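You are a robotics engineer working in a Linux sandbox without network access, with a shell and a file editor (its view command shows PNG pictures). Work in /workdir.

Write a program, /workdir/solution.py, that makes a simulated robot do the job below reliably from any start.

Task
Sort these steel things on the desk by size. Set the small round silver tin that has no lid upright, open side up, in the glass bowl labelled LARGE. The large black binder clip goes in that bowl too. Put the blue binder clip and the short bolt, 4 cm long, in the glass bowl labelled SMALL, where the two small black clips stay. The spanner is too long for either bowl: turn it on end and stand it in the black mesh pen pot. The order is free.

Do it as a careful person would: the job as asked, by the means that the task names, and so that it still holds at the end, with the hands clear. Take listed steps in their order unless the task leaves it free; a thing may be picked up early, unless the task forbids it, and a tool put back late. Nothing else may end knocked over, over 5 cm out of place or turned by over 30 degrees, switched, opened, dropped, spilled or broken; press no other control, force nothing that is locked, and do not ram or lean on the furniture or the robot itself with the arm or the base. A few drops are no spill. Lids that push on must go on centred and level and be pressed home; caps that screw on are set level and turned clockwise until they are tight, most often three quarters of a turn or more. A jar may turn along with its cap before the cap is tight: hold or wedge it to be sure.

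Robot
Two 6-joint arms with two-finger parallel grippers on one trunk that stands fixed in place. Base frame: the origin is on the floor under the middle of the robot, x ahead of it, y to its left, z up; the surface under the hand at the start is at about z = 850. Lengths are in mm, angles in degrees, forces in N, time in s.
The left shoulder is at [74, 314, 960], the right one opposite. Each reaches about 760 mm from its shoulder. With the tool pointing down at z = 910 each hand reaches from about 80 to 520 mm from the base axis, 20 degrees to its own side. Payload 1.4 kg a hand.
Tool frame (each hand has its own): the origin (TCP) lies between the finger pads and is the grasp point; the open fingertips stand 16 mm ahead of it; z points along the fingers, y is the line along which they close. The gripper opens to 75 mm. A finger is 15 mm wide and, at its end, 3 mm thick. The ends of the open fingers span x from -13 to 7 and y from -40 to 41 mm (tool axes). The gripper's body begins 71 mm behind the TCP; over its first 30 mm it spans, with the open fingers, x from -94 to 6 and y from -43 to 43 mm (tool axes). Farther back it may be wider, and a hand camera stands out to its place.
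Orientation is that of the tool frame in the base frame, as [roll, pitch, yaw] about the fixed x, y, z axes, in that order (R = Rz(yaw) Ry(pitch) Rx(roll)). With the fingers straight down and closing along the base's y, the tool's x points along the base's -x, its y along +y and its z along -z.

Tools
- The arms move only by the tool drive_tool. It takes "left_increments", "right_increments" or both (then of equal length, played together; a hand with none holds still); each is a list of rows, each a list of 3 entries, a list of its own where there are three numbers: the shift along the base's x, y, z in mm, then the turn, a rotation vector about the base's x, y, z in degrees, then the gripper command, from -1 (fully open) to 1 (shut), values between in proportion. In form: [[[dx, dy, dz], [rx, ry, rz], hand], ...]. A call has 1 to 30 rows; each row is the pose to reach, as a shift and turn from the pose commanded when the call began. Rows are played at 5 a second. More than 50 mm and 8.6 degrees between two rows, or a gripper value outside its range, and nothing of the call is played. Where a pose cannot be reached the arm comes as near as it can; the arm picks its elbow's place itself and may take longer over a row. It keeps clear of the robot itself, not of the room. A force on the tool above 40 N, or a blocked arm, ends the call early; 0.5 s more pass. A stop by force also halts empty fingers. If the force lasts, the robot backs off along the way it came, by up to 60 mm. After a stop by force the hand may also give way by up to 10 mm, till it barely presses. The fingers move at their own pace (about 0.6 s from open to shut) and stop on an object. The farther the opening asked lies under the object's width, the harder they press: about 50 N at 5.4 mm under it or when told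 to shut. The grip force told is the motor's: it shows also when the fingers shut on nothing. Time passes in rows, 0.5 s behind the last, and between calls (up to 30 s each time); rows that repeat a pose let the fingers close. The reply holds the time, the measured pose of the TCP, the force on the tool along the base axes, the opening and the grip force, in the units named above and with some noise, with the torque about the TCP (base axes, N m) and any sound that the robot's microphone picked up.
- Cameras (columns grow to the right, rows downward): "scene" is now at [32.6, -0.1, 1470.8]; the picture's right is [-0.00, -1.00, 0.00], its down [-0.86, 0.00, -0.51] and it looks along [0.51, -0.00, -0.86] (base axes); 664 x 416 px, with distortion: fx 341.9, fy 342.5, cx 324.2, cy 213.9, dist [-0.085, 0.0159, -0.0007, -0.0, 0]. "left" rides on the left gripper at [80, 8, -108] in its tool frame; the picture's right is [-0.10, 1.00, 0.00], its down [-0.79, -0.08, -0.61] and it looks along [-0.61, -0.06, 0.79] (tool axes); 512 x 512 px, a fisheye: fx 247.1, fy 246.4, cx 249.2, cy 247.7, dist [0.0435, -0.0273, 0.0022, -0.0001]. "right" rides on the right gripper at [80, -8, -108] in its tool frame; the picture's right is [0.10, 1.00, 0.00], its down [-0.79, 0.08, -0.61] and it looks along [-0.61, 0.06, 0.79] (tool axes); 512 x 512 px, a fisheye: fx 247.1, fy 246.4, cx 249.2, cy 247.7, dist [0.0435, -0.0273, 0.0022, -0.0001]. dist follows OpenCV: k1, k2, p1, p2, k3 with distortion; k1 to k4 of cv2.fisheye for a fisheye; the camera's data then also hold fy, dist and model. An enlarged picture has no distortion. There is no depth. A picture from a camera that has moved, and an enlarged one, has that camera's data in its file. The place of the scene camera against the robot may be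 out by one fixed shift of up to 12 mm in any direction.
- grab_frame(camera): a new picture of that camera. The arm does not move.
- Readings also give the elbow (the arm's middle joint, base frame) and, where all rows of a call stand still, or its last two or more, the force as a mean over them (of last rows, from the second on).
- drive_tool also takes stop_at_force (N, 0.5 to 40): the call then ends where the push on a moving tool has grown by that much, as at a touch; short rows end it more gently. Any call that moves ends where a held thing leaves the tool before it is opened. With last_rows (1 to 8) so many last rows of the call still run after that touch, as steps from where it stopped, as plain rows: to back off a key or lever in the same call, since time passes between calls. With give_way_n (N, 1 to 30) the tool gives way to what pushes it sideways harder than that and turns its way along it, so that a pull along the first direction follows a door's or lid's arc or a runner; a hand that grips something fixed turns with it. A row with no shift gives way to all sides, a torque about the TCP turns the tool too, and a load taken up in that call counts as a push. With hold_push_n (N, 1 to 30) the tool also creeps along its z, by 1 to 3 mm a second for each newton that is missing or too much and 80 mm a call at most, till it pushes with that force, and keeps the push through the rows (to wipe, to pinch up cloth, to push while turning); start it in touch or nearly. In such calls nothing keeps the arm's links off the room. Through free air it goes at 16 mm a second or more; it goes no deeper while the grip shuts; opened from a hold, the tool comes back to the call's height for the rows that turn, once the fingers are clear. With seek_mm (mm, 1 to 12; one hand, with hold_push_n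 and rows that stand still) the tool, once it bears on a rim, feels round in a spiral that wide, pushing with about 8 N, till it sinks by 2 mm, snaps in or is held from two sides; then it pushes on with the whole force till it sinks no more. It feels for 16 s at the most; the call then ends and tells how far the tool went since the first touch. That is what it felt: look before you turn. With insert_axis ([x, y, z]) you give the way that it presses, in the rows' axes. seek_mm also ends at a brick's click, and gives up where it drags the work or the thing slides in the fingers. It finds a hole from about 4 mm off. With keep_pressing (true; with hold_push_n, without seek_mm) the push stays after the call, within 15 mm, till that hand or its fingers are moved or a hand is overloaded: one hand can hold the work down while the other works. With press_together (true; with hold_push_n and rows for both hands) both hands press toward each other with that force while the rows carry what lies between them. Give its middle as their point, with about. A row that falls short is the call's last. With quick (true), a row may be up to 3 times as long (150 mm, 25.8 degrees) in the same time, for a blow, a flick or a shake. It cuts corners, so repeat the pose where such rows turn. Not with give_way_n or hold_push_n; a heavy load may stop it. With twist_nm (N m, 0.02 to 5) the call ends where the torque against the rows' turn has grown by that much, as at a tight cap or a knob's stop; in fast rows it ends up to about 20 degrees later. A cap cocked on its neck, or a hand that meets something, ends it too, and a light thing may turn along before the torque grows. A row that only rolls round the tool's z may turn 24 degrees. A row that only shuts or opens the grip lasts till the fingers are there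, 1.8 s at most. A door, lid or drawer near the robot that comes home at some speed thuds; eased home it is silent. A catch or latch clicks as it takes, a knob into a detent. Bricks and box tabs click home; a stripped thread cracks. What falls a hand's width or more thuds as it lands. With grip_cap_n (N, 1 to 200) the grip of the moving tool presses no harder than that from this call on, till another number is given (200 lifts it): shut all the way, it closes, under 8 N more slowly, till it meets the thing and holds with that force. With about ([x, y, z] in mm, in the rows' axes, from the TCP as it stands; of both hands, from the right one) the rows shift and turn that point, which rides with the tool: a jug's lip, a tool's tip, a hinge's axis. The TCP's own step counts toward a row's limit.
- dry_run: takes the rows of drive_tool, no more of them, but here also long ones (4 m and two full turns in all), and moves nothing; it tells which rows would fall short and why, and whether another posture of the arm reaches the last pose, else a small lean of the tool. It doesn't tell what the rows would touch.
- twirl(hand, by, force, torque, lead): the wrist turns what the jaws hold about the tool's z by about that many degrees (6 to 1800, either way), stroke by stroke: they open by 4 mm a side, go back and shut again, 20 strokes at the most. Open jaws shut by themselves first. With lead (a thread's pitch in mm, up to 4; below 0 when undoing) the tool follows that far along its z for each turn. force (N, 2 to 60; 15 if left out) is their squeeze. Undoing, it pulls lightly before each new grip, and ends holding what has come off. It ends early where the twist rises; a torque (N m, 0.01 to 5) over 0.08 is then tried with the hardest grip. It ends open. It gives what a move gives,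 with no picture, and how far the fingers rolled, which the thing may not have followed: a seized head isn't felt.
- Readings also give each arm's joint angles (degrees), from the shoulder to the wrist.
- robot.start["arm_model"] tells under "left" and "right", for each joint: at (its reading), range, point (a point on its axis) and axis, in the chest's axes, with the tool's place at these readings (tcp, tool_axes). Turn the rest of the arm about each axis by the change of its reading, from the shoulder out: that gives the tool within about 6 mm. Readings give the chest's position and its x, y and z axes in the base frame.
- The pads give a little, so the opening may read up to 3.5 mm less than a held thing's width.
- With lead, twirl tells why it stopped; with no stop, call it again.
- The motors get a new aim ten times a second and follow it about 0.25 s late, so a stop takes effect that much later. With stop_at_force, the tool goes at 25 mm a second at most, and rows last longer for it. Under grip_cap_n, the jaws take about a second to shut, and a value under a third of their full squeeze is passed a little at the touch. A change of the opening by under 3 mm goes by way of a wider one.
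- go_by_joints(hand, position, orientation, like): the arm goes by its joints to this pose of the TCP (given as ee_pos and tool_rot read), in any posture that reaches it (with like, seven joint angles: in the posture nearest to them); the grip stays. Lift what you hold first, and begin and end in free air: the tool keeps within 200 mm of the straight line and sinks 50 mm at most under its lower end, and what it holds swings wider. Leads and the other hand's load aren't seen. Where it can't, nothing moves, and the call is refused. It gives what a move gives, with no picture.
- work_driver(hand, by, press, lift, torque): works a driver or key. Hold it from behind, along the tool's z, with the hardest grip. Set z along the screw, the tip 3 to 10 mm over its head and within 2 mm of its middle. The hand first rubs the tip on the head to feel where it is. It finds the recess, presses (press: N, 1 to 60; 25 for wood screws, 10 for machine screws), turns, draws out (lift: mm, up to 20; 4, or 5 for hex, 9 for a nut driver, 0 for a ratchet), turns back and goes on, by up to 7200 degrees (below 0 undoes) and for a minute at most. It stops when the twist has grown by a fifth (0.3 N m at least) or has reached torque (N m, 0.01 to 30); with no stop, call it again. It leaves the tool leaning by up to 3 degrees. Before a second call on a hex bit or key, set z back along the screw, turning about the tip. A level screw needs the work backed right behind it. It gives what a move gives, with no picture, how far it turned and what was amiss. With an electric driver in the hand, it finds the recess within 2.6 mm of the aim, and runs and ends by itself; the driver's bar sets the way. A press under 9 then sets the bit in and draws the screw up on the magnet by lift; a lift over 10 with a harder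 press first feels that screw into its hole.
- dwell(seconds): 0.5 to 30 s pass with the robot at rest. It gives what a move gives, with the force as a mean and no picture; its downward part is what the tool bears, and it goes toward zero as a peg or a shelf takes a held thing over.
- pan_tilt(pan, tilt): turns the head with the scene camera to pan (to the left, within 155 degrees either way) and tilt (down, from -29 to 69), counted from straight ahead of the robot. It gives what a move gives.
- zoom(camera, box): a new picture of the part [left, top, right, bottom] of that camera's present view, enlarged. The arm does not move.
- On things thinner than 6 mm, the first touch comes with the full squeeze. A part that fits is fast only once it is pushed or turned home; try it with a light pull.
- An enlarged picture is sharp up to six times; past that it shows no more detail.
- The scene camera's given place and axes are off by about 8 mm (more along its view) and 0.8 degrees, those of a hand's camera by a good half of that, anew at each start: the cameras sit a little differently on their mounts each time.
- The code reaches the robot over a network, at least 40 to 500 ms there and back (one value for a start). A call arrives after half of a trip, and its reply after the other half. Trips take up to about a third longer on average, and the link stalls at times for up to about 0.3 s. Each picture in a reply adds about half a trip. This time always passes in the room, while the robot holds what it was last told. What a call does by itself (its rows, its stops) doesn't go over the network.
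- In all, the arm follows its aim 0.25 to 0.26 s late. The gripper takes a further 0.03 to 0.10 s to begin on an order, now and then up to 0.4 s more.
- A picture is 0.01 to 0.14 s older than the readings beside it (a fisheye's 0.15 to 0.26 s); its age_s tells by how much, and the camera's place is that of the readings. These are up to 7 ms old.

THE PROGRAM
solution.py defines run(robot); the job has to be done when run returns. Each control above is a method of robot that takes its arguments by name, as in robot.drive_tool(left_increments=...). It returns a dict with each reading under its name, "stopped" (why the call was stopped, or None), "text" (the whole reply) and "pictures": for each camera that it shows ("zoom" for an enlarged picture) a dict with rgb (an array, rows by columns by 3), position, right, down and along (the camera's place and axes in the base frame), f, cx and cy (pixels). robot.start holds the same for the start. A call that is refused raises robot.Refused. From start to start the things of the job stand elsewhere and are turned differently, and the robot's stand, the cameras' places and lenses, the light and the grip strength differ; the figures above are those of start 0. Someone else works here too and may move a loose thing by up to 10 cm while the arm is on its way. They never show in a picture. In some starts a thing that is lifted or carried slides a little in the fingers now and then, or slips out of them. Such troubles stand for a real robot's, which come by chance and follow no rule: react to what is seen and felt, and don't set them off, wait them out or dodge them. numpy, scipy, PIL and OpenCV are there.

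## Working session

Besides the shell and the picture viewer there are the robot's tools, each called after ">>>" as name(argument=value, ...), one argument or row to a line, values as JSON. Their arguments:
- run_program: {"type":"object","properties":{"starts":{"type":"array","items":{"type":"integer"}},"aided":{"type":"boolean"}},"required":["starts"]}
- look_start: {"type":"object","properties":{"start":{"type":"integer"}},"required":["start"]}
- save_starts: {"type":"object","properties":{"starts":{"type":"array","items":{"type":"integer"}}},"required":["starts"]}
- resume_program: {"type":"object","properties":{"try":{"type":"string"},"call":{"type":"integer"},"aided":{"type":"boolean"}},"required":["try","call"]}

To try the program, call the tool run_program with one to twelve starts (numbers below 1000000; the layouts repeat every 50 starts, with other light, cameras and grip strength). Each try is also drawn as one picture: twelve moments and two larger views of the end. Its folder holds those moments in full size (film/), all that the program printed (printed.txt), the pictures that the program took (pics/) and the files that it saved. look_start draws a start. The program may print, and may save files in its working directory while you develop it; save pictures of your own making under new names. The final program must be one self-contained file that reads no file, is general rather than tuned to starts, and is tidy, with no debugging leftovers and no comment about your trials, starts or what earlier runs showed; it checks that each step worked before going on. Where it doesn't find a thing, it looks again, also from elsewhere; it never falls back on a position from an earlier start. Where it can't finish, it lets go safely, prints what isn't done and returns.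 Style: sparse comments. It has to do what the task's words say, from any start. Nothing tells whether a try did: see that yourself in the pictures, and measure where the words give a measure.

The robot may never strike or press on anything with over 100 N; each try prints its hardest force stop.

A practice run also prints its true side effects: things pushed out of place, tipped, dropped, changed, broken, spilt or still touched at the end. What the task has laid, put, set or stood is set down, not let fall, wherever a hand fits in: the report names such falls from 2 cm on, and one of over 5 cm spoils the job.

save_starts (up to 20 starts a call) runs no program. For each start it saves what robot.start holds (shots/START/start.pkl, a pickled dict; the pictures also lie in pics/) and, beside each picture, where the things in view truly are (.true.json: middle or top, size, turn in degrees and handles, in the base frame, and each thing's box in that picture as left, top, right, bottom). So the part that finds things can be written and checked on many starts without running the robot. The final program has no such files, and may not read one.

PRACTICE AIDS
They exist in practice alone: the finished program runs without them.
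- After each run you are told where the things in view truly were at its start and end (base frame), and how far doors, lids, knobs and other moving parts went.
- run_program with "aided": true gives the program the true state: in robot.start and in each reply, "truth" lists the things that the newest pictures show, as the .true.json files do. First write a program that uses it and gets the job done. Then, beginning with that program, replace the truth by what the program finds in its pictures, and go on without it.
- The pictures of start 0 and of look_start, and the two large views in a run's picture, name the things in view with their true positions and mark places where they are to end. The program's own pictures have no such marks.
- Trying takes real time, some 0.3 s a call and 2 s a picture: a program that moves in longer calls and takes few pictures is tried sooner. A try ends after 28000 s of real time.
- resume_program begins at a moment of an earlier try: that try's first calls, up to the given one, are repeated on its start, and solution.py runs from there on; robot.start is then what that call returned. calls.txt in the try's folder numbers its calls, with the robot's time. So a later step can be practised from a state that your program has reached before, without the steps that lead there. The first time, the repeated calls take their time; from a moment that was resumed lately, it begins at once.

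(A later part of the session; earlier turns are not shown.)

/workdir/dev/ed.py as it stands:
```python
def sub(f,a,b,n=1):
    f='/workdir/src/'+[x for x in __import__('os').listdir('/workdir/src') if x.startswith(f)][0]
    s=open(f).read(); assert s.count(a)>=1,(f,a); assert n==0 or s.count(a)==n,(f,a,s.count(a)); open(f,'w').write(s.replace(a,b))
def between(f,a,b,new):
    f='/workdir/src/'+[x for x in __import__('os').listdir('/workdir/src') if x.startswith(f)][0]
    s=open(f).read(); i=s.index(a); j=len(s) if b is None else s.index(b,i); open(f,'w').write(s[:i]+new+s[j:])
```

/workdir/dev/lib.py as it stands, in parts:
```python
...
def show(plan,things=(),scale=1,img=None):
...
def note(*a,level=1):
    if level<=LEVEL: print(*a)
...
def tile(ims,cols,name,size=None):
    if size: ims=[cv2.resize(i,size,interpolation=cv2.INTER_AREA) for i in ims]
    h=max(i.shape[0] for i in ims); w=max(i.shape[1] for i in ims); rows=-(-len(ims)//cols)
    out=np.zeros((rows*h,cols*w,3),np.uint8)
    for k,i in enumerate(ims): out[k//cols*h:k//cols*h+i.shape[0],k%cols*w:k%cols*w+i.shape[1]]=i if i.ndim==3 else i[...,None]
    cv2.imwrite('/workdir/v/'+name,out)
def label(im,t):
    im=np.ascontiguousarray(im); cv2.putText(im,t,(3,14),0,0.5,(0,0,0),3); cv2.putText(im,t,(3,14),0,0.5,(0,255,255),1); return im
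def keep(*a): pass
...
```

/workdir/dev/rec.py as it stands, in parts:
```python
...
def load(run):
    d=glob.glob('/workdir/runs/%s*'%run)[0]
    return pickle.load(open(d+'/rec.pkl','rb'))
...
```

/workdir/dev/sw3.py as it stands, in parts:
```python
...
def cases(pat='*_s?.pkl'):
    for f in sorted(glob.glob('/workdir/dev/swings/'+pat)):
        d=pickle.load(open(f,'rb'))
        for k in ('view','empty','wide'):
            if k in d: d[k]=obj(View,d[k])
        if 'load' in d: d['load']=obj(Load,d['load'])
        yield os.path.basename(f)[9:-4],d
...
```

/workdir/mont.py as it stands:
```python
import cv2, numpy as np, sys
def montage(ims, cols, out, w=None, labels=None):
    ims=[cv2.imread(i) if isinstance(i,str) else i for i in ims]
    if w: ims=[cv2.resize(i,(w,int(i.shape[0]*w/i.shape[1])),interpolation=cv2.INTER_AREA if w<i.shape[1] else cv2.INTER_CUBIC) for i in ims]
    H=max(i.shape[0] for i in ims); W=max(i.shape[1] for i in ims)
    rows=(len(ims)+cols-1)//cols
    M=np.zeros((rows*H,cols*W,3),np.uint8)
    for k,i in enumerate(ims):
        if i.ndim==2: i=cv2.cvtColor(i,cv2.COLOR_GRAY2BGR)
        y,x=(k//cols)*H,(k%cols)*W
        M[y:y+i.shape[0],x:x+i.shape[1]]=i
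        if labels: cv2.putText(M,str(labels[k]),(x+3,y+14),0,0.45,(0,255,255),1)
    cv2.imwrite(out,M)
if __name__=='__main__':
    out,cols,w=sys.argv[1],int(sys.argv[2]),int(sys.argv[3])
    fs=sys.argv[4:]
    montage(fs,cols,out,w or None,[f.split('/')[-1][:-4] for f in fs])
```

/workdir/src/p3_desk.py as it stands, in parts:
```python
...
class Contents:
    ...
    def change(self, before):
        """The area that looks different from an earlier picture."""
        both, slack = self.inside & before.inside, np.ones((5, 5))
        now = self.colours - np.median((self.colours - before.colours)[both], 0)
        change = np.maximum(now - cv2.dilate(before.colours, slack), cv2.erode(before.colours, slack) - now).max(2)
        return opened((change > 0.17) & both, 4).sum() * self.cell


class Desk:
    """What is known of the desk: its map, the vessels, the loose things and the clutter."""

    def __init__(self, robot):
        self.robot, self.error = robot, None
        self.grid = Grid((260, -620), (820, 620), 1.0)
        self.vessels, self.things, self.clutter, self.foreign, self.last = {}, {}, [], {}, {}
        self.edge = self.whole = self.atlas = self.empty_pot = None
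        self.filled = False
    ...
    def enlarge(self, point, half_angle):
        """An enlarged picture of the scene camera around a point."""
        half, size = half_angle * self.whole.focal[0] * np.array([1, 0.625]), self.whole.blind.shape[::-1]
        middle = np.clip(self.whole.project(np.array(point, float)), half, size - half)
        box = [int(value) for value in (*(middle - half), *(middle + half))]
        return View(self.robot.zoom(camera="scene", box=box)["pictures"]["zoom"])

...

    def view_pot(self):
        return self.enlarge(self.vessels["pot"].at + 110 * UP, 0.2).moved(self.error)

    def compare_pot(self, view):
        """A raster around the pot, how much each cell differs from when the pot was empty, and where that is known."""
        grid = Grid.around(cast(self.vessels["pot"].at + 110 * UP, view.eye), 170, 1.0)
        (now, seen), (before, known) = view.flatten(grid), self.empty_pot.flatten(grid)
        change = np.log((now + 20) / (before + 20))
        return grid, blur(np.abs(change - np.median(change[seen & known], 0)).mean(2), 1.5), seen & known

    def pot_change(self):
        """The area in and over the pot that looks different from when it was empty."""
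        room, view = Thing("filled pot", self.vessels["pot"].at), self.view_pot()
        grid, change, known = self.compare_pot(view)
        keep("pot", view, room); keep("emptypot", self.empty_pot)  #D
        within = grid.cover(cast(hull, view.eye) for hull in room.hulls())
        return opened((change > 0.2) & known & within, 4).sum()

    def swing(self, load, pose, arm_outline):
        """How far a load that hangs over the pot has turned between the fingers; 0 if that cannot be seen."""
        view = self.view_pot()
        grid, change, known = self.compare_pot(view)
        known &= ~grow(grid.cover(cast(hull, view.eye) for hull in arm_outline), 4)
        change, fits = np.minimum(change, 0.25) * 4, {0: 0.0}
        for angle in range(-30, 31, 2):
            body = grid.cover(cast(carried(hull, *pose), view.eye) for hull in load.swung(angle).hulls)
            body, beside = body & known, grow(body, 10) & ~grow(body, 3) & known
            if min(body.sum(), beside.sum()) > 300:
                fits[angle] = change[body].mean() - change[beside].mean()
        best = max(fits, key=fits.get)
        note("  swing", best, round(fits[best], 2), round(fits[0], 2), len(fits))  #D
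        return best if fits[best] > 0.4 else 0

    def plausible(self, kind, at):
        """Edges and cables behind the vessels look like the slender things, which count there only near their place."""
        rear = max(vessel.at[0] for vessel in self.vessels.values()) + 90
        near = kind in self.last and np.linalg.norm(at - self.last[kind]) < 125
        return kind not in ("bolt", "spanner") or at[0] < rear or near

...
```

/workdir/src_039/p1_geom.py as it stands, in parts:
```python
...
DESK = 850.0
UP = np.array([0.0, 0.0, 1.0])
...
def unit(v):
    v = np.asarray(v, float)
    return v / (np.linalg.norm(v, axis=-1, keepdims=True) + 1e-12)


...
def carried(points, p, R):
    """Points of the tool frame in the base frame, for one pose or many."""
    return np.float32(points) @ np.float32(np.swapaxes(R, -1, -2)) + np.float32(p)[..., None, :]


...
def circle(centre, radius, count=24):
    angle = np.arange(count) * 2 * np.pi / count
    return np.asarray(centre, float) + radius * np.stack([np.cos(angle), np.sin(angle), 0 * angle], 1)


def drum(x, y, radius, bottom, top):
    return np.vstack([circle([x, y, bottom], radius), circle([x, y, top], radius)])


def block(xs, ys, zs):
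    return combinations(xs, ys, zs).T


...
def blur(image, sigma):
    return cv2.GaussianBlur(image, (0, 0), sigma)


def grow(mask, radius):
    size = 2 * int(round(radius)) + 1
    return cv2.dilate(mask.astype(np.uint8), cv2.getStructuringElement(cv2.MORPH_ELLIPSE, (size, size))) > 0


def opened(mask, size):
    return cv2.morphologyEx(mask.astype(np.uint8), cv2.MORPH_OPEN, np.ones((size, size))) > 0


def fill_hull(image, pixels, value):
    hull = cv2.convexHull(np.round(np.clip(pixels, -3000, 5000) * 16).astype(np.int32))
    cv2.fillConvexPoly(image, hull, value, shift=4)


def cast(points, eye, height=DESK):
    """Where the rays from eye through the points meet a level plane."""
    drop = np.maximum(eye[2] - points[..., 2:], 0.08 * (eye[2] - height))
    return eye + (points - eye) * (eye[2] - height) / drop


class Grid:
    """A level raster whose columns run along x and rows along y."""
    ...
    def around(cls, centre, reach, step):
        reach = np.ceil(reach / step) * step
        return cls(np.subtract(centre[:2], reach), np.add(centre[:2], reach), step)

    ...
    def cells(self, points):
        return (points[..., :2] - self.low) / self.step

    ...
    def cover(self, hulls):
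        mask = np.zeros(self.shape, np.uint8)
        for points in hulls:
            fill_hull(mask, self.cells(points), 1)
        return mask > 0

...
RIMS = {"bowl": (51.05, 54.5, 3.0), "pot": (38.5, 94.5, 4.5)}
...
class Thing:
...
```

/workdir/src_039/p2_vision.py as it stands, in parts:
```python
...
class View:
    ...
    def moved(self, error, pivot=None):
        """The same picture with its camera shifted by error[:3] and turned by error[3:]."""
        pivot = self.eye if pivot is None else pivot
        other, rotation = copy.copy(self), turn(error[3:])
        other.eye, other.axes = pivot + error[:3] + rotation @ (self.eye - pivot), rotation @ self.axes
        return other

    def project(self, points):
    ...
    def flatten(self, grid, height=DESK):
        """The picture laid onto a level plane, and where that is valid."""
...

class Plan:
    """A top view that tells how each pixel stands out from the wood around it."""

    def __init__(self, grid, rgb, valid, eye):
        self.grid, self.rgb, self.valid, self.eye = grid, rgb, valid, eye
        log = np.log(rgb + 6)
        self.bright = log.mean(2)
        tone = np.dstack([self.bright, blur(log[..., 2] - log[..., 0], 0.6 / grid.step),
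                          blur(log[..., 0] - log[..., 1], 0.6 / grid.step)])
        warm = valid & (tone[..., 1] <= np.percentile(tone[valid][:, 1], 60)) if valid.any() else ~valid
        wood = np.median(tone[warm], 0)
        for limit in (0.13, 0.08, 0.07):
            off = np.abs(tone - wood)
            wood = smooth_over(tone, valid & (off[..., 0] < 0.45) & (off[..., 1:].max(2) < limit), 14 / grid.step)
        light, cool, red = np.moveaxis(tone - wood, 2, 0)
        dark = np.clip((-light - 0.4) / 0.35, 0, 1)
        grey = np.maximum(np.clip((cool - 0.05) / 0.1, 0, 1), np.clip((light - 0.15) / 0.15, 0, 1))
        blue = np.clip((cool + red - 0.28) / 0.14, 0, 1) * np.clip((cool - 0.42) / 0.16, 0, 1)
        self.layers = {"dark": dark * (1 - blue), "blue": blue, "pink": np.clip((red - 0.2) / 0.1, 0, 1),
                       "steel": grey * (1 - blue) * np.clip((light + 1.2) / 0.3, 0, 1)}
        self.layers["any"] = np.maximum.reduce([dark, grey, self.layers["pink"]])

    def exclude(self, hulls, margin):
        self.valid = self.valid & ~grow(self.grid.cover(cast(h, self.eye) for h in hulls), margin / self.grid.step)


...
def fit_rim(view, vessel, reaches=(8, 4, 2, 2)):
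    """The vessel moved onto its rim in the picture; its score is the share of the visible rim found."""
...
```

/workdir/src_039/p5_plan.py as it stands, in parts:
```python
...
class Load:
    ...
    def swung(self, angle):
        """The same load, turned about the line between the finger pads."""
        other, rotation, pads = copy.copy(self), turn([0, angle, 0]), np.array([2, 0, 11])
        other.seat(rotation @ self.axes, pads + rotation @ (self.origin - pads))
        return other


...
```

```bash
cd /workdir; cat > /tmp/e.py <<'E'
import sys; sys.path.insert(0,'/workdir/dev')
from ed import *
between('p3','    def compare_pot(self, view):','    def plausible(','''    def newcomers(self, shapes, hidden=()):
        """How clearly each shape shows at the pot as something that was not there before; hidden ones are left out."""
        view, fits = self.view_pot(), {}
        grid = Grid.around(cast(self.vessels["pot"].at + 110 * UP, view.eye), 170, 1.0)
        (now, seen), (before, known) = view.flatten(grid), self.empty_pot.flatten(grid)
        change, known = np.log((now + 20) / (before + 20)), seen & known
        change = np.minimum(4 * blur(np.abs(change - np.median(change[known], 0)).mean(2), 1.5), 1)
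        known &= ~grow(grid.cover(cast(hull, view.eye) for hull in hidden), 4)
        keep("pot", view, self.vessels["pot"]); keep("emptypot", self.empty_pot)  #D
        self.shown = grid, change, known  #D
        for name, hulls in shapes.items():
            body = grid.cover(cast(hull, view.eye) for hull in hulls)
            body, beside = body & known, grow(body, 10) & ~grow(body, 3) & known
            if min(body.sum(), beside.sum()) > (300 if hidden else 0):
                fits[name] = change[body].mean() - change[beside].mean()
        return fits

    def shaft_in_pot(self):
        """How clearly a shaft shows that leans on the pot's rim, with its foot inside."""
        pot, shafts = self.vessels["pot"], {}
        for (k, rest), bend in itertools.product(enumerate(circle(pot.at + 96 * UP, 32, 48)), (-8, -4, 0, 4, 8)):
            foot = circle(pot.at + 3 * UP, 28, 48)[(k + 24 + bend) % 48]
            ends = foot + np.outer((85, 165), unit(rest - foot))
            shafts[k, bend] = [np.vstack([end + block(*[(-2, 2)] * 3) for end in ends])]
        fits = self.newcomers(shafts)
        self.best = shafts[max(fits, key=fits.get)]  #D
        return max(fits.values(), default=0.0)

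    def swing(self, load, pose, arm_outline):
        """How far a load that hangs over the pot has turned between the fingers; None if it is missed there."""
        turned = {angle: [carried(hull, *pose) for hull in load.swung(angle).hulls] for angle in range(-70, 71, 2)}
        fits = self.newcomers(turned, arm_outline)
        best = max(fits, key=fits.get, default=0)
        note("  swing", best, round(fits.get(best, -9), 2), round(fits.get(0, -9), 2), len(fits))  #D
        self.fits = fits  #D
        if fits.get(best, 0.0) > 0.35:
            return best
        return None if 0 in fits else 0

''')
E
python3 /tmp/e.py; cat > dev/sw4.py <<'E'
from sw3 import *
import lib; lib.LEVEL=0
ims=[]
for name,d in cases():
    desk=Desk(None); desk.vessels={'pot':Thing('pot',d['pot'])}; desk.empty_pot=d['empty']; desk.view_pot=lambda:d['view']
    t=time.time(); a=desk.swing(d['load'],d['pose'],d['outline']); f=desk.fits
    o={k:v for k,v in f.items() if abs(k-a)>10}; k=max(o,key=o.get)
    print(name,a,round(f[a],2),'| next',k,round(o[k],2),'| range',min(f),max(f),round(time.time()-t,1))
for name,d in cases('*_p.pkl'):
    desk=Desk(None); desk.vessels={'pot':Thing('pot',d['pot'])}; desk.empty_pot=d['empty']; desk.view_pot=lambda:d['view']
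    t=time.time(); s=desk.shaft_in_pot(); print(name,round(s,2),d['area'],round(time.time()-t,1))
    grid,ch,known=desk.shown; im=cv2.cvtColor(np.uint8(ch*250*known),cv2.COLOR_GRAY2BGR)
    cv2.polylines(im,[cv2.convexHull(np.round(grid.cells(cast(desk.best[0],d['view'].eye))).astype(np.int32))],True,(0,0,255),1)
    ims.append(label(im.transpose(1,0,2)[::-1,::-1][:280,60:280],'%s %.2f'%(name,s)))
tile(ims,8,'a.png')
E
python3 dev/sw4.py
```

```text
400_s1 -2 0.79 | next 56 0.03 | range -48 58 0.1
401_s1 -4 0.69 | next 52 0.0 | range -46 52 0.1
402_s1 -2 0.75 | next -46 0.0 | range -56 62 0.1
403_s1 -4 0.78 | next -50 0.02 | range -50 56 0.1
404_s1 -4 0.84 | next 22 0.0 | range -50 70 0.1
406_s1 0 0.82 | next -42 0.0 | range -44 48 0.1
407_s1 -2 0.8 | next -56 0.0 | range -64 56 0.1
408_s1 -2 0.84 | next 54 0.01 | range -56 60 0.1
409_s1 -2 0.8 | next 48 0.01 | range -36 58 0.1
410_s1 0 0.73 | next -46 0.01 | range -52 56 0.1
411_s1 -4 0.72 | next -16 0.04 | range -48 52 0.1
412_s1 -2 0.79 | next -54 0.01 | range -58 56 0.1
413_s1 -2 0.82 | next -50 0.0 | range -56 50 0.1
417_s1 0 0.77 | next -52 0.01 | range -52 70 0.1
418_s1 -2 0.85 | next -36 0.0 | range -54 62 0.1
419_s1 0 0.82 | next -48 0.0 | range -66 56 0.1
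421_s1 -2 0.79 | next -44 0.0 | range -58 50 0.1
422_s1 -6 0.73 | next 42 0.1 | range -64 50 0.1
422_s2 2 0.77 | next 52 0.02 | range -66 56 0.1
423_s1 -4 0.7 | next 56 0.04 | range -52 62 0.1
424_s1 0 0.68 | next -12 0.21 | range -44 34 0.1
425_s1 -4 0.7 | next 46 0.02 | range -58 56 0.1
427_s1 -46 0.47 | next 26 0.02 | range -58 46 0.1
428_s1 0 0.66 | next -48 0.01 | range -66 70 0.1
429_s1 0 0.77 | next -54 0.0 | range -58 70 0.1
430_s1 -6 0.83 | next -62 0.01 | range -64 52 0.1
430_s2 4 0.81 | next -62 0.01 | range -64 60 0.1
431_s1 -2 0.82 | next -28 0.01 | range -60 58 0.1
432_s1 0 0.72 | next -48 0.01 | range -48 60 0.1
434_s1 -6 0.73 | next 54 0.08 | range -70 58 0.1
434_s2 0 0.74 | next 60 0.11 | range -64 66 0.1
435_s1 -2 0.84 | next -42 0.0 | range -68 54 0.1
400_p 0.6 996 0.3
401_p 0.6 1209 0.3
402_p 0.43 3832 0.3
403_p 0.42 4662 0.3
404_p 0.54 1321 0.3
406_p 0.36 4515 0.3
407_p 0.44 606 0.3
408_p 0.53 924 0.4
409_p 0.61 3121 0.3
410_p 0.58 2109 0.5
411_p 0.62 1731 0.3
412_p 0.56 1173 0.5
413_p 0.43 3085 0.3
417_p 0.59 2866 0.3
418_p 0.51 3471 0.3
419_p 0.51 2053 0.3
421_p 0.44 4148 0.3
422_p 0.57 3240 0.4
423_p 0.25 8601 0.4
424_p 0.43 4857 0.3
425_p 0.52 2461 0.3
427_p 0.2 12314 0.4
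428_p 0.62 2041 0.3
429_p 0.56 2029 0.3
430_p 0.51 3418 0.3
431_p 0.52 3001 0.3
432_p 0.54 2898 0.3
434_p 0.59 3114 0.3
435_p 0.61 3349 0.3
```

View /workdir/v/a.png

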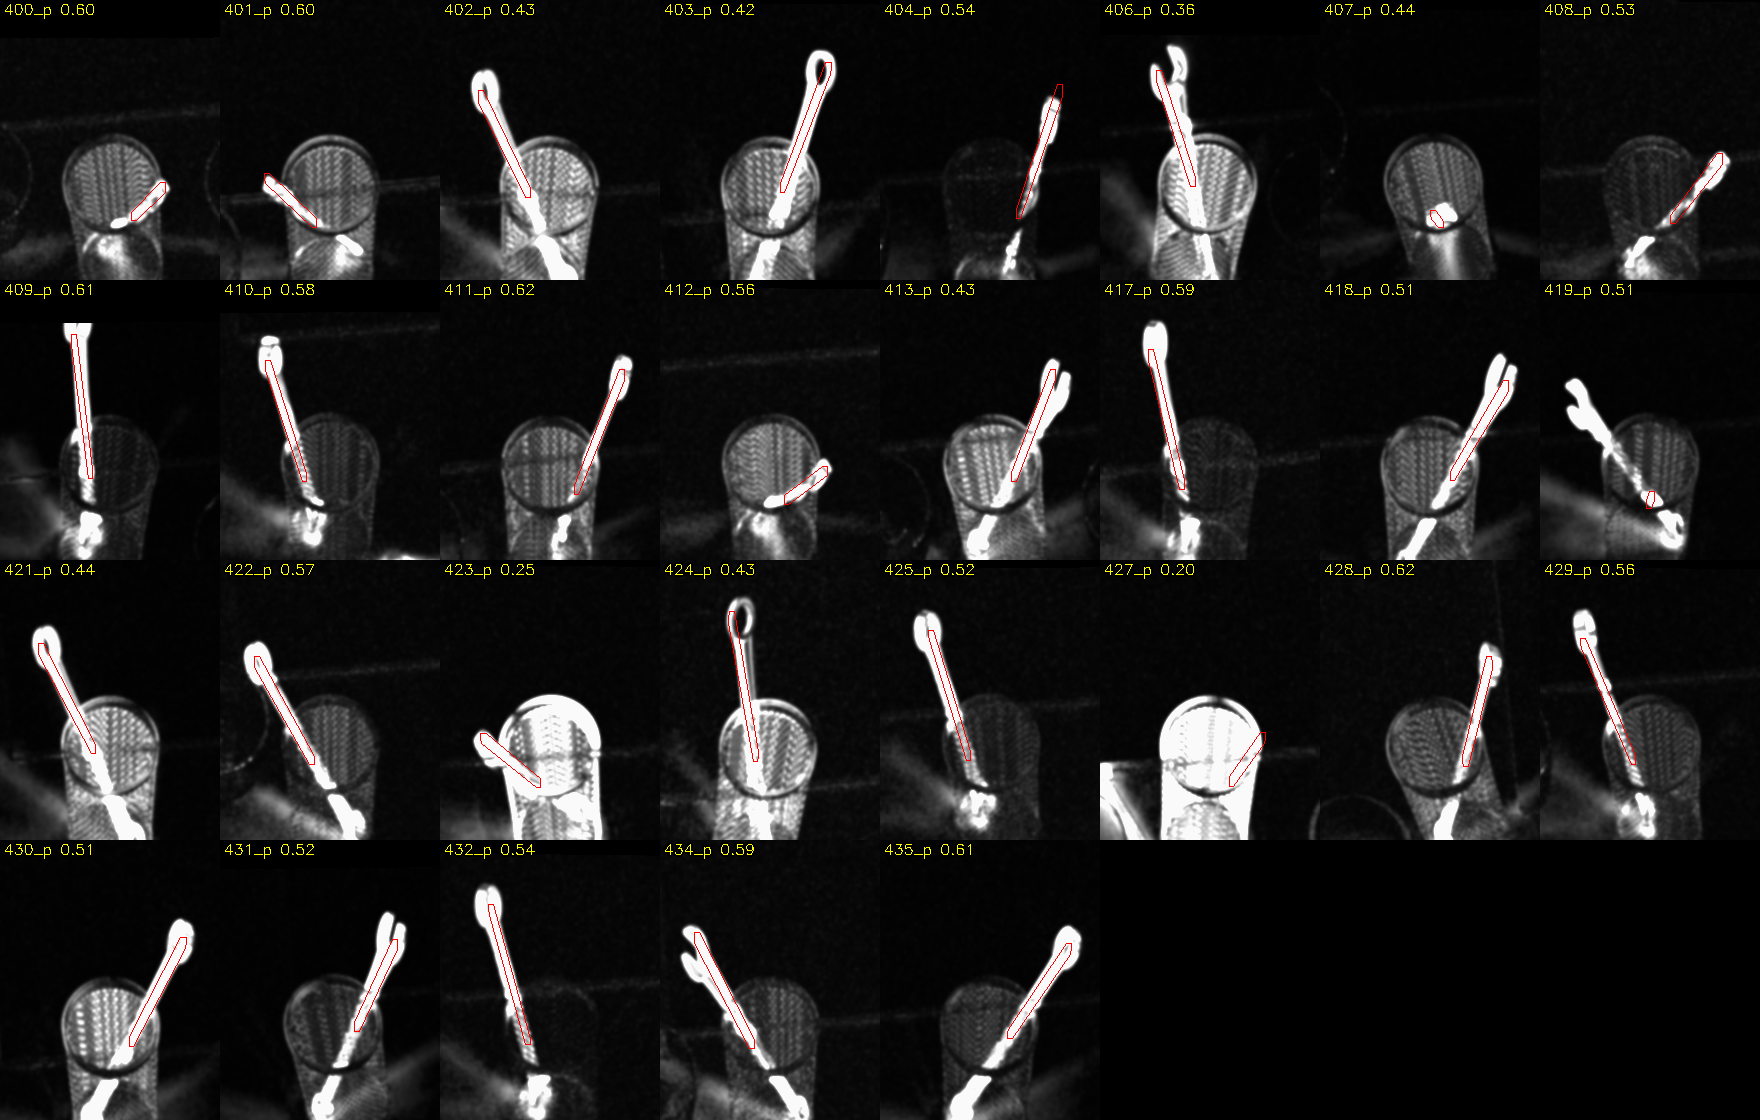

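```bash
cd /workdir; cat > dev/sw5.py <<'E'
from sw3 import *
import lib; lib.LEVEL=0
def chg(now,before,known,sig,slack,gain):
    now,before=(blur(np.log(im+20),sig) if mode==0 else np.log(blur(im,sig)+20) for im in (now,before))
    now=now-np.median((now-before)[known],0); k=np.ones((slack,slack))
    return np.clip(gain*np.maximum(now-cv2.dilate(before,k),cv2.erode(before,k)-now).max(2),0,1)
def shafts(pot,eye,grid):
    out=[]
    for (k, rest), bend in itertools.product(enumerate(circle(pot + 96 * UP, 32, 48)), (-8, -4, 0, 4, 8)):
        foot = circle(pot + 3 * UP, 28, 48)[(k + 24 + bend) % 48]
        ends = foot + np.outer((85, 165), unit(rest - foot))
        body=grid.cover([cast(np.vstack([end + block(*[(-2, 2)] * 3) for end in ends]),eye)])
        out.append((np.flatnonzero(body),np.flatnonzero(grow(body,12)&~grow(body,5))))
    return out
data=[]
for name,d in cases('*_p.pkl'):
    v=d['view']; grid=Grid.around(cast(d['pot']+110*UP,v.eye),170,1.0)
    data.append((name,v.flatten(grid),d['empty'].flatten(grid),shafts(d['pot'],v.eye,grid),grid))
def score(ch,known,sh):
    c,k=(ch*known).ravel(),known.ravel()
    return max(c[a].sum()/max(k[a].sum(),1)-c[b].sum()/max(k[b].sum(),1) for a,b in sh)
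def shifted(im,dx,dy): return cv2.warpAffine(im,np.float32([[1,0,dx],[0,1,dy]]),im.shape[1::-1],borderMode=cv2.BORDER_REPLICATE)
rng=np.random.default_rng(0)
if __name__=='__main__':
  for mode,sig,slack,gain in [(0,1.2,5,6),(0,2,3,6),(0,2,5,6),(0,2,7,6),(1,2,5,6),(0,2,5,10),(0,2.5,5,10),(0,1.5,7,10),(0,2,9,10)]:
    P=[];N={2:[],4:[],8:[]};PS=[]
    for name,(now,s),(bef,k),sh,grid in data:
        known=s&k; known=~grow(~known,6)
        x=score(chg(now,bef,known,sig,slack,gain),known,sh)
        if name=='427_p': n427=x
        else:
            P.append(x); a=rng.uniform(0,6.3); PS.append(score(chg(now,shifted(bef,3*np.cos(a),3*np.sin(a)),known,sig,slack,gain),known,sh))
        for r in N:
            a=rng.uniform(0,6.3); N[r].append(score(chg(shifted(bef,r*np.cos(a),r*np.sin(a)),bef,known,sig,slack,gain),known,sh))
    print((mode,sig,slack,gain),'pos',np.sort(P)[:4].round(2).tolist(),'shifted',np.sort(PS)[:4].round(2).tolist(),'427 %.2f'%n427,'neg',{r:round(float(max(v)),2) for r,v in N.items()})
E
python3 dev/sw5.py | sed 's/\([0-9]\.[0-9][0-9]\)[0-9]*/\1/g'
```

```text
(0, 1.2, 5, 6) pos [0.33, 0.36, 0.4, 0.41] shifted [0.26, 0.36, 0.36, 0.38] 427 0.10 neg {2: 0.0, 4: 0.53, 8: 0.57}
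(0, 2, 3, 6) pos [0.46, 0.51, 0.51, 0.52] shifted [0.3, 0.34, 0.36, 0.38] 427 0.15 neg {2: 0.39, 4: 0.51, 8: 0.56}
(0, 2, 5, 6) pos [0.34, 0.42, 0.44, 0.45] shifted [0.26, 0.36, 0.39, 0.45] 427 0.13 neg {2: 0.03, 4: 0.37, 8: 0.59}
(0, 2, 7, 6) pos [0.27, 0.3, 0.31, 0.37] shifted [0.27, 0.28, 0.36, 0.4] 427 0.04 neg {2: 0.02, 4: 0.27, 8: 0.64}
(1, 2, 5, 6) pos [0.34, 0.43, 0.43, 0.43] shifted [0.27, 0.38, 0.41, 0.45] 427 0.13 neg {2: 0.0, 4: 0.43, 8: 0.58}
(0, 2, 5, 10) pos [0.39, 0.48, 0.5, 0.5] shifted [0.35, 0.46, 0.47, 0.49] 427 0.15 neg {2: 0.05, 4: 0.46, 8: 0.6}
(0, 2.5, 5, 10) pos [0.38, 0.46, 0.48, 0.49] shifted [0.36, 0.37, 0.41, 0.42] 427 0.17 neg {2: 0.09, 4: 0.49, 8: 0.6}
(0, 1.5, 7, 10) pos [0.29, 0.35, 0.38, 0.39] shifted [0.27, 0.27, 0.42, 0.45] 427 0.06 neg {2: 0.01, 4: 0.2, 8: 0.59}
(0, 2, 9, 10) pos [0.24, 0.26, 0.28, 0.41] shifted [0.25, 0.3, 0.42, 0.44] 427 0.01 neg {2: 0.02, 4: 0.03, 8: 0.54}
```

```bash
cd /workdir; cat > /tmp/e.py <<'E'
import sys; sys.path.insert(0,'/workdir/dev')
from ed import *
between('p3','    def view_pot(self):','    def swing(','''    def view_pot(self):
        """An enlarged picture of the pot, and the pot's place in it."""
        view = self.enlarge(self.vessels["pot"].at + 110 * UP, 0.2).moved(self.error)
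        pot = fit_rim(view, self.vessels["pot"])
        return view, (pot if pot.score > 0.42 else self.vessels["pot"]).at

    def pot_change(self, hidden=()):
        """Where the pot stands, and a test of how clearly a shape shows there that did not when the pot was empty."""
        (view, at), (empty, was) = self.view_pot(), self.empty_pot
        grid, height = Grid.around(at, 160, 1.0), DESK + RIMS["pot"][1]
        (now, known), changes = view.flatten(grid, height), []
        for earlier in (empty, empty.moved(np.pad(at - was, (0, 3)))):
            before, seen = earlier.flatten(grid, height)
            changes.append(difference(*(blur(np.log(rgb + 20), SIG) for rgb in (now, before)), known & seen, SLACK))
            changes[-1][grow(~seen, 4)] = np.inf
        change = np.min(changes, 0)
        known &= np.isfinite(change) & ~grow(~known | grid.cover(cast(hull, view.eye, height) for hull in hidden), 4)
        change = np.minimum(GAIN * change, 1)
        keep("pot", view, self.vessels["pot"]); keep("emptypot", empty); self.shown = grid, np.nan_to_num(change), known  #D

        def clarity(hulls, least):
            body = grid.cover(cast(hull, view.eye, height) for hull in hulls)
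            body, beside = body & known, grow(body, 10) & ~grow(body, 4) & known
            return change[body].mean() - change[beside].mean() if min(body.sum(), beside.sum()) > least else None

        return at, clarity

    def shaft_in_pot(self):
        """How clearly a shaft shows that leans on the pot's rim with its foot inside."""
        at, clarity = self.pot_change()
        rests, feet, fits = circle(at + 96 * UP, 32, 48), circle(at + 3 * UP, 28, 48), [0.0]
        for k, across in itertools.product(range(48), (16, 20, 24, 28, 32)):
            ends = feet[k - across] + np.outer((85, 165), unit(rests[k] - feet[k - across]))
            fits.append(clarity([np.vstack([end + block(*[(-2, 2)] * 3) for end in ends])], 20) or 0.0)
            if fits[-1] == max(fits): self.best = [np.vstack([end + block(*[(-2, 2)] * 3) for end in ends])]  #D
        return max(fits)

''')
between('p3','    def swing(','    def plausible(','''    def swing(self, load, pose, arm_outline):
        """How far a load over the pot has turned between the fingers; None if it is missing where it should show."""
        clarity = self.pot_change(arm_outline)[1]
        fits = {angle: clarity([carried(hull, *pose) for hull in load.swung(angle).hulls], 220)
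                for angle in range(-70, 71, 2)}
        best = max(fits, key=lambda angle: fits[angle] or 0.0)
        note("  swing", best, fits[best], fits[0], sum(f is not None for f in fits.values())); self.fits = fits  #D
        if (fits[best] or 0.0) > 0.35:
            return best
        return 0 if fits[0] is None else None

''')
between('p3','        both, slack = self.inside & before.inside','class Desk:','''        both = self.inside & before.inside
        return opened((difference(self.colours, before.colours, both, 5) > 0.17) & both, 4).sum() * self.cell


''')
sub('p2','''class Plan:
''','''def difference(now, before, known, slack):
    """How far each pixel's colour lies outside those that an earlier picture had in a square around it."""
    now, square = now - np.median((now - before)[known], 0), np.ones((slack, slack))
    return np.maximum(now - cv2.dilate(before, square), cv2.erode(before, square) - now).max(2).clip(0)


class Plan:
''')
E
python3 /tmp/e.py; cat > dev/sw4.py <<'E'
from sw3 import *
import lib; lib.LEVEL=0
rng=np.random.default_rng(0)
def mk(view,empty,pot,pot0=None):
    for v in (view,empty): v.bright=np.log(v.rgb.mean(2,dtype=np.float32)+8)
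    desk=Desk(None); desk.error=np.zeros(6); desk.vessels={'pot':Thing('pot',pot if pot0 is None else pot0)}
    desk.enlarge=lambda *a:empty; desk.empty_pot=desk.view_pot(); desk.enlarge=lambda *a:view; desk.vessels={'pot':Thing('pot',pot)}; return desk
def nudged(v,pot,d):
    """the pot's part of the picture shifted by d"""
    m=np.zeros(v.rgb.shape[:2],np.uint8); fill_hull(m,v.project(drum(*pot[:2],42,DESK,DESK+98)),1)
    src=v.project(circle(pot+95*UP,40,8).tolist()+circle(pot,40,8).tolist()+np.zeros(3)); dst=v.project(np.vstack([circle(pot+95*UP,40,8),circle(pot,40,8)])+d)
    A=cv2.estimateAffine2D(np.float32(src),np.float32(dst),ransacReprojThreshold=50)[0]; size=m.shape[::-1]
    bg=cv2.inpaint(v.rgb,m,3,cv2.INPAINT_TELEA); mm=cv2.warpAffine(m,A,size)>0
    bg[mm]=cv2.warpAffine(v.rgb,A,size)[mm]; o=copy.copy(v); o.rgb=bg; return o
S=list(cases()); P=list(cases('*_p.pkl'))
for n,d in P:
    d['nudged']={}
    for r in (2,4,7):
        a=rng.uniform(0,6.3); d['nudged'][r]=nudged(d['empty'],d['pot'],np.array([r*np.cos(a),r*np.sin(a),0]))
for lib.SIG,lib.SLACK,lib.GAIN in eval(sys.argv[1]):
    ims=[];out=[]
    for name,d in S:
        desk=mk(d['view'],d['empty'],d['pot']); a=desk.swing(d['load'],d['pose'],d['outline']); f={k:v for k,v in desk.fits.items() if v is not None}
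        out.append((f[a],max(v for k,v in f.items() if abs(k-a)>10),a-d['angle']))
    out=np.array(out); r=lambda x:' '.join('%.2f'%v for v in x)
    print((lib.SIG,lib.SLACK,lib.GAIN),'swing',r(np.sort(out[:,0])[:4]),'next',r(np.sort(out[:,1])[-3:]),'diff',out[:,2].astype(int))
    pos=[];ps={2:[],4:[],7:[]};neg={2:[],4:[],7:[]}
    for name,d in P:
        desk=mk(d['view'],d['empty'],d['pot']); s=desk.shaft_in_pot()
        grid,ch,known=desk.shown; im=cv2.cvtColor(np.uint8(ch*250*known),cv2.COLOR_GRAY2BGR)
        cv2.polylines(im,[cv2.convexHull(np.round(grid.cells(cast(desk.best[0],d['view'].eye,DESK+94.5))).astype(np.int32))],True,(0,0,255),1)
        ims.append(label(im.transpose(1,0,2)[::-1,::-1][10:240,60:260],'%s %.2f'%(name,s)))
        if name=='427_p': n427=s; continue
        pos.append(s)
        for k in ps:
            if k==4: ps[k].append(mk(d['view'],d['nudged'][k],d['pot']).shaft_in_pot())
            neg[k].append(mk(d['nudged'][k],d['empty'],d['pot']).shaft_in_pot())
    print('   pos',r(np.sort(pos)[:4]),'nudged',r(np.sort(ps[4])[:4]),'427 %.2f'%n427,'neg',{k:r(np.sort(v)[-2:]) for k,v in neg.items()})
    tile(ims,9,'a.png')
E
time python3 dev/sw4.py '[(1.5,3,6),(2,5,10),(2,3,7)]'
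```

```text
(1.5, 3, 6) swing 0.54 0.62 0.65 0.67 next 0.07 0.07 0.07 diff [  0   0   0   0   0   0   0   0   0   0   0   0   0   0   0   0   0   0  -2  -2  -2   0  -2   0 -46   0   0   0   0   0  -2   0   0   0]
   pos 0.41 0.48 0.48 0.50 nudged 0.30 0.36 0.40 0.44 427 0.01 neg {2: '0.00 0.00', 4: '0.01 0.02', 7: '0.06 0.08'}
(2, 5, 10) swing 0.50 0.58 0.61 0.62 next 0.08 0.09 0.13 diff [  0   0   0   0   0   0   0   0   0   0   0   0   0   0   0   0   0   0  -2  -2  -2   0  -2   0 -46   0  -2   0  -2   0  -2   0   0   0]
   pos 0.31 0.40 0.45 0.46 nudged 0.23 0.26 0.34 0.38 427 0.01 neg {2: '0.00 0.01', 4: '0.01 0.01', 7: '0.04 0.05'}
(2, 3, 7) swing 0.52 0.64 0.65 0.68 next 0.08 0.08 0.09 diff [  0   0   0   0   0   0   0   0   0   0   0   0   0   0   0   0   0   0  -2  -2  -2   0  -2   0 -46   0  -2   0  -2   0  -2   0   0   0]
   pos 0.41 0.48 0.50 0.50 nudged 0.31 0.36 0.40 0.43 427 0.01 neg {2: '0.00 0.01', 4: '0.01 0.02', 7: '0.08 0.08'}
real	2m13.577s
user	2m11.926s
sys	0m2.671s
```

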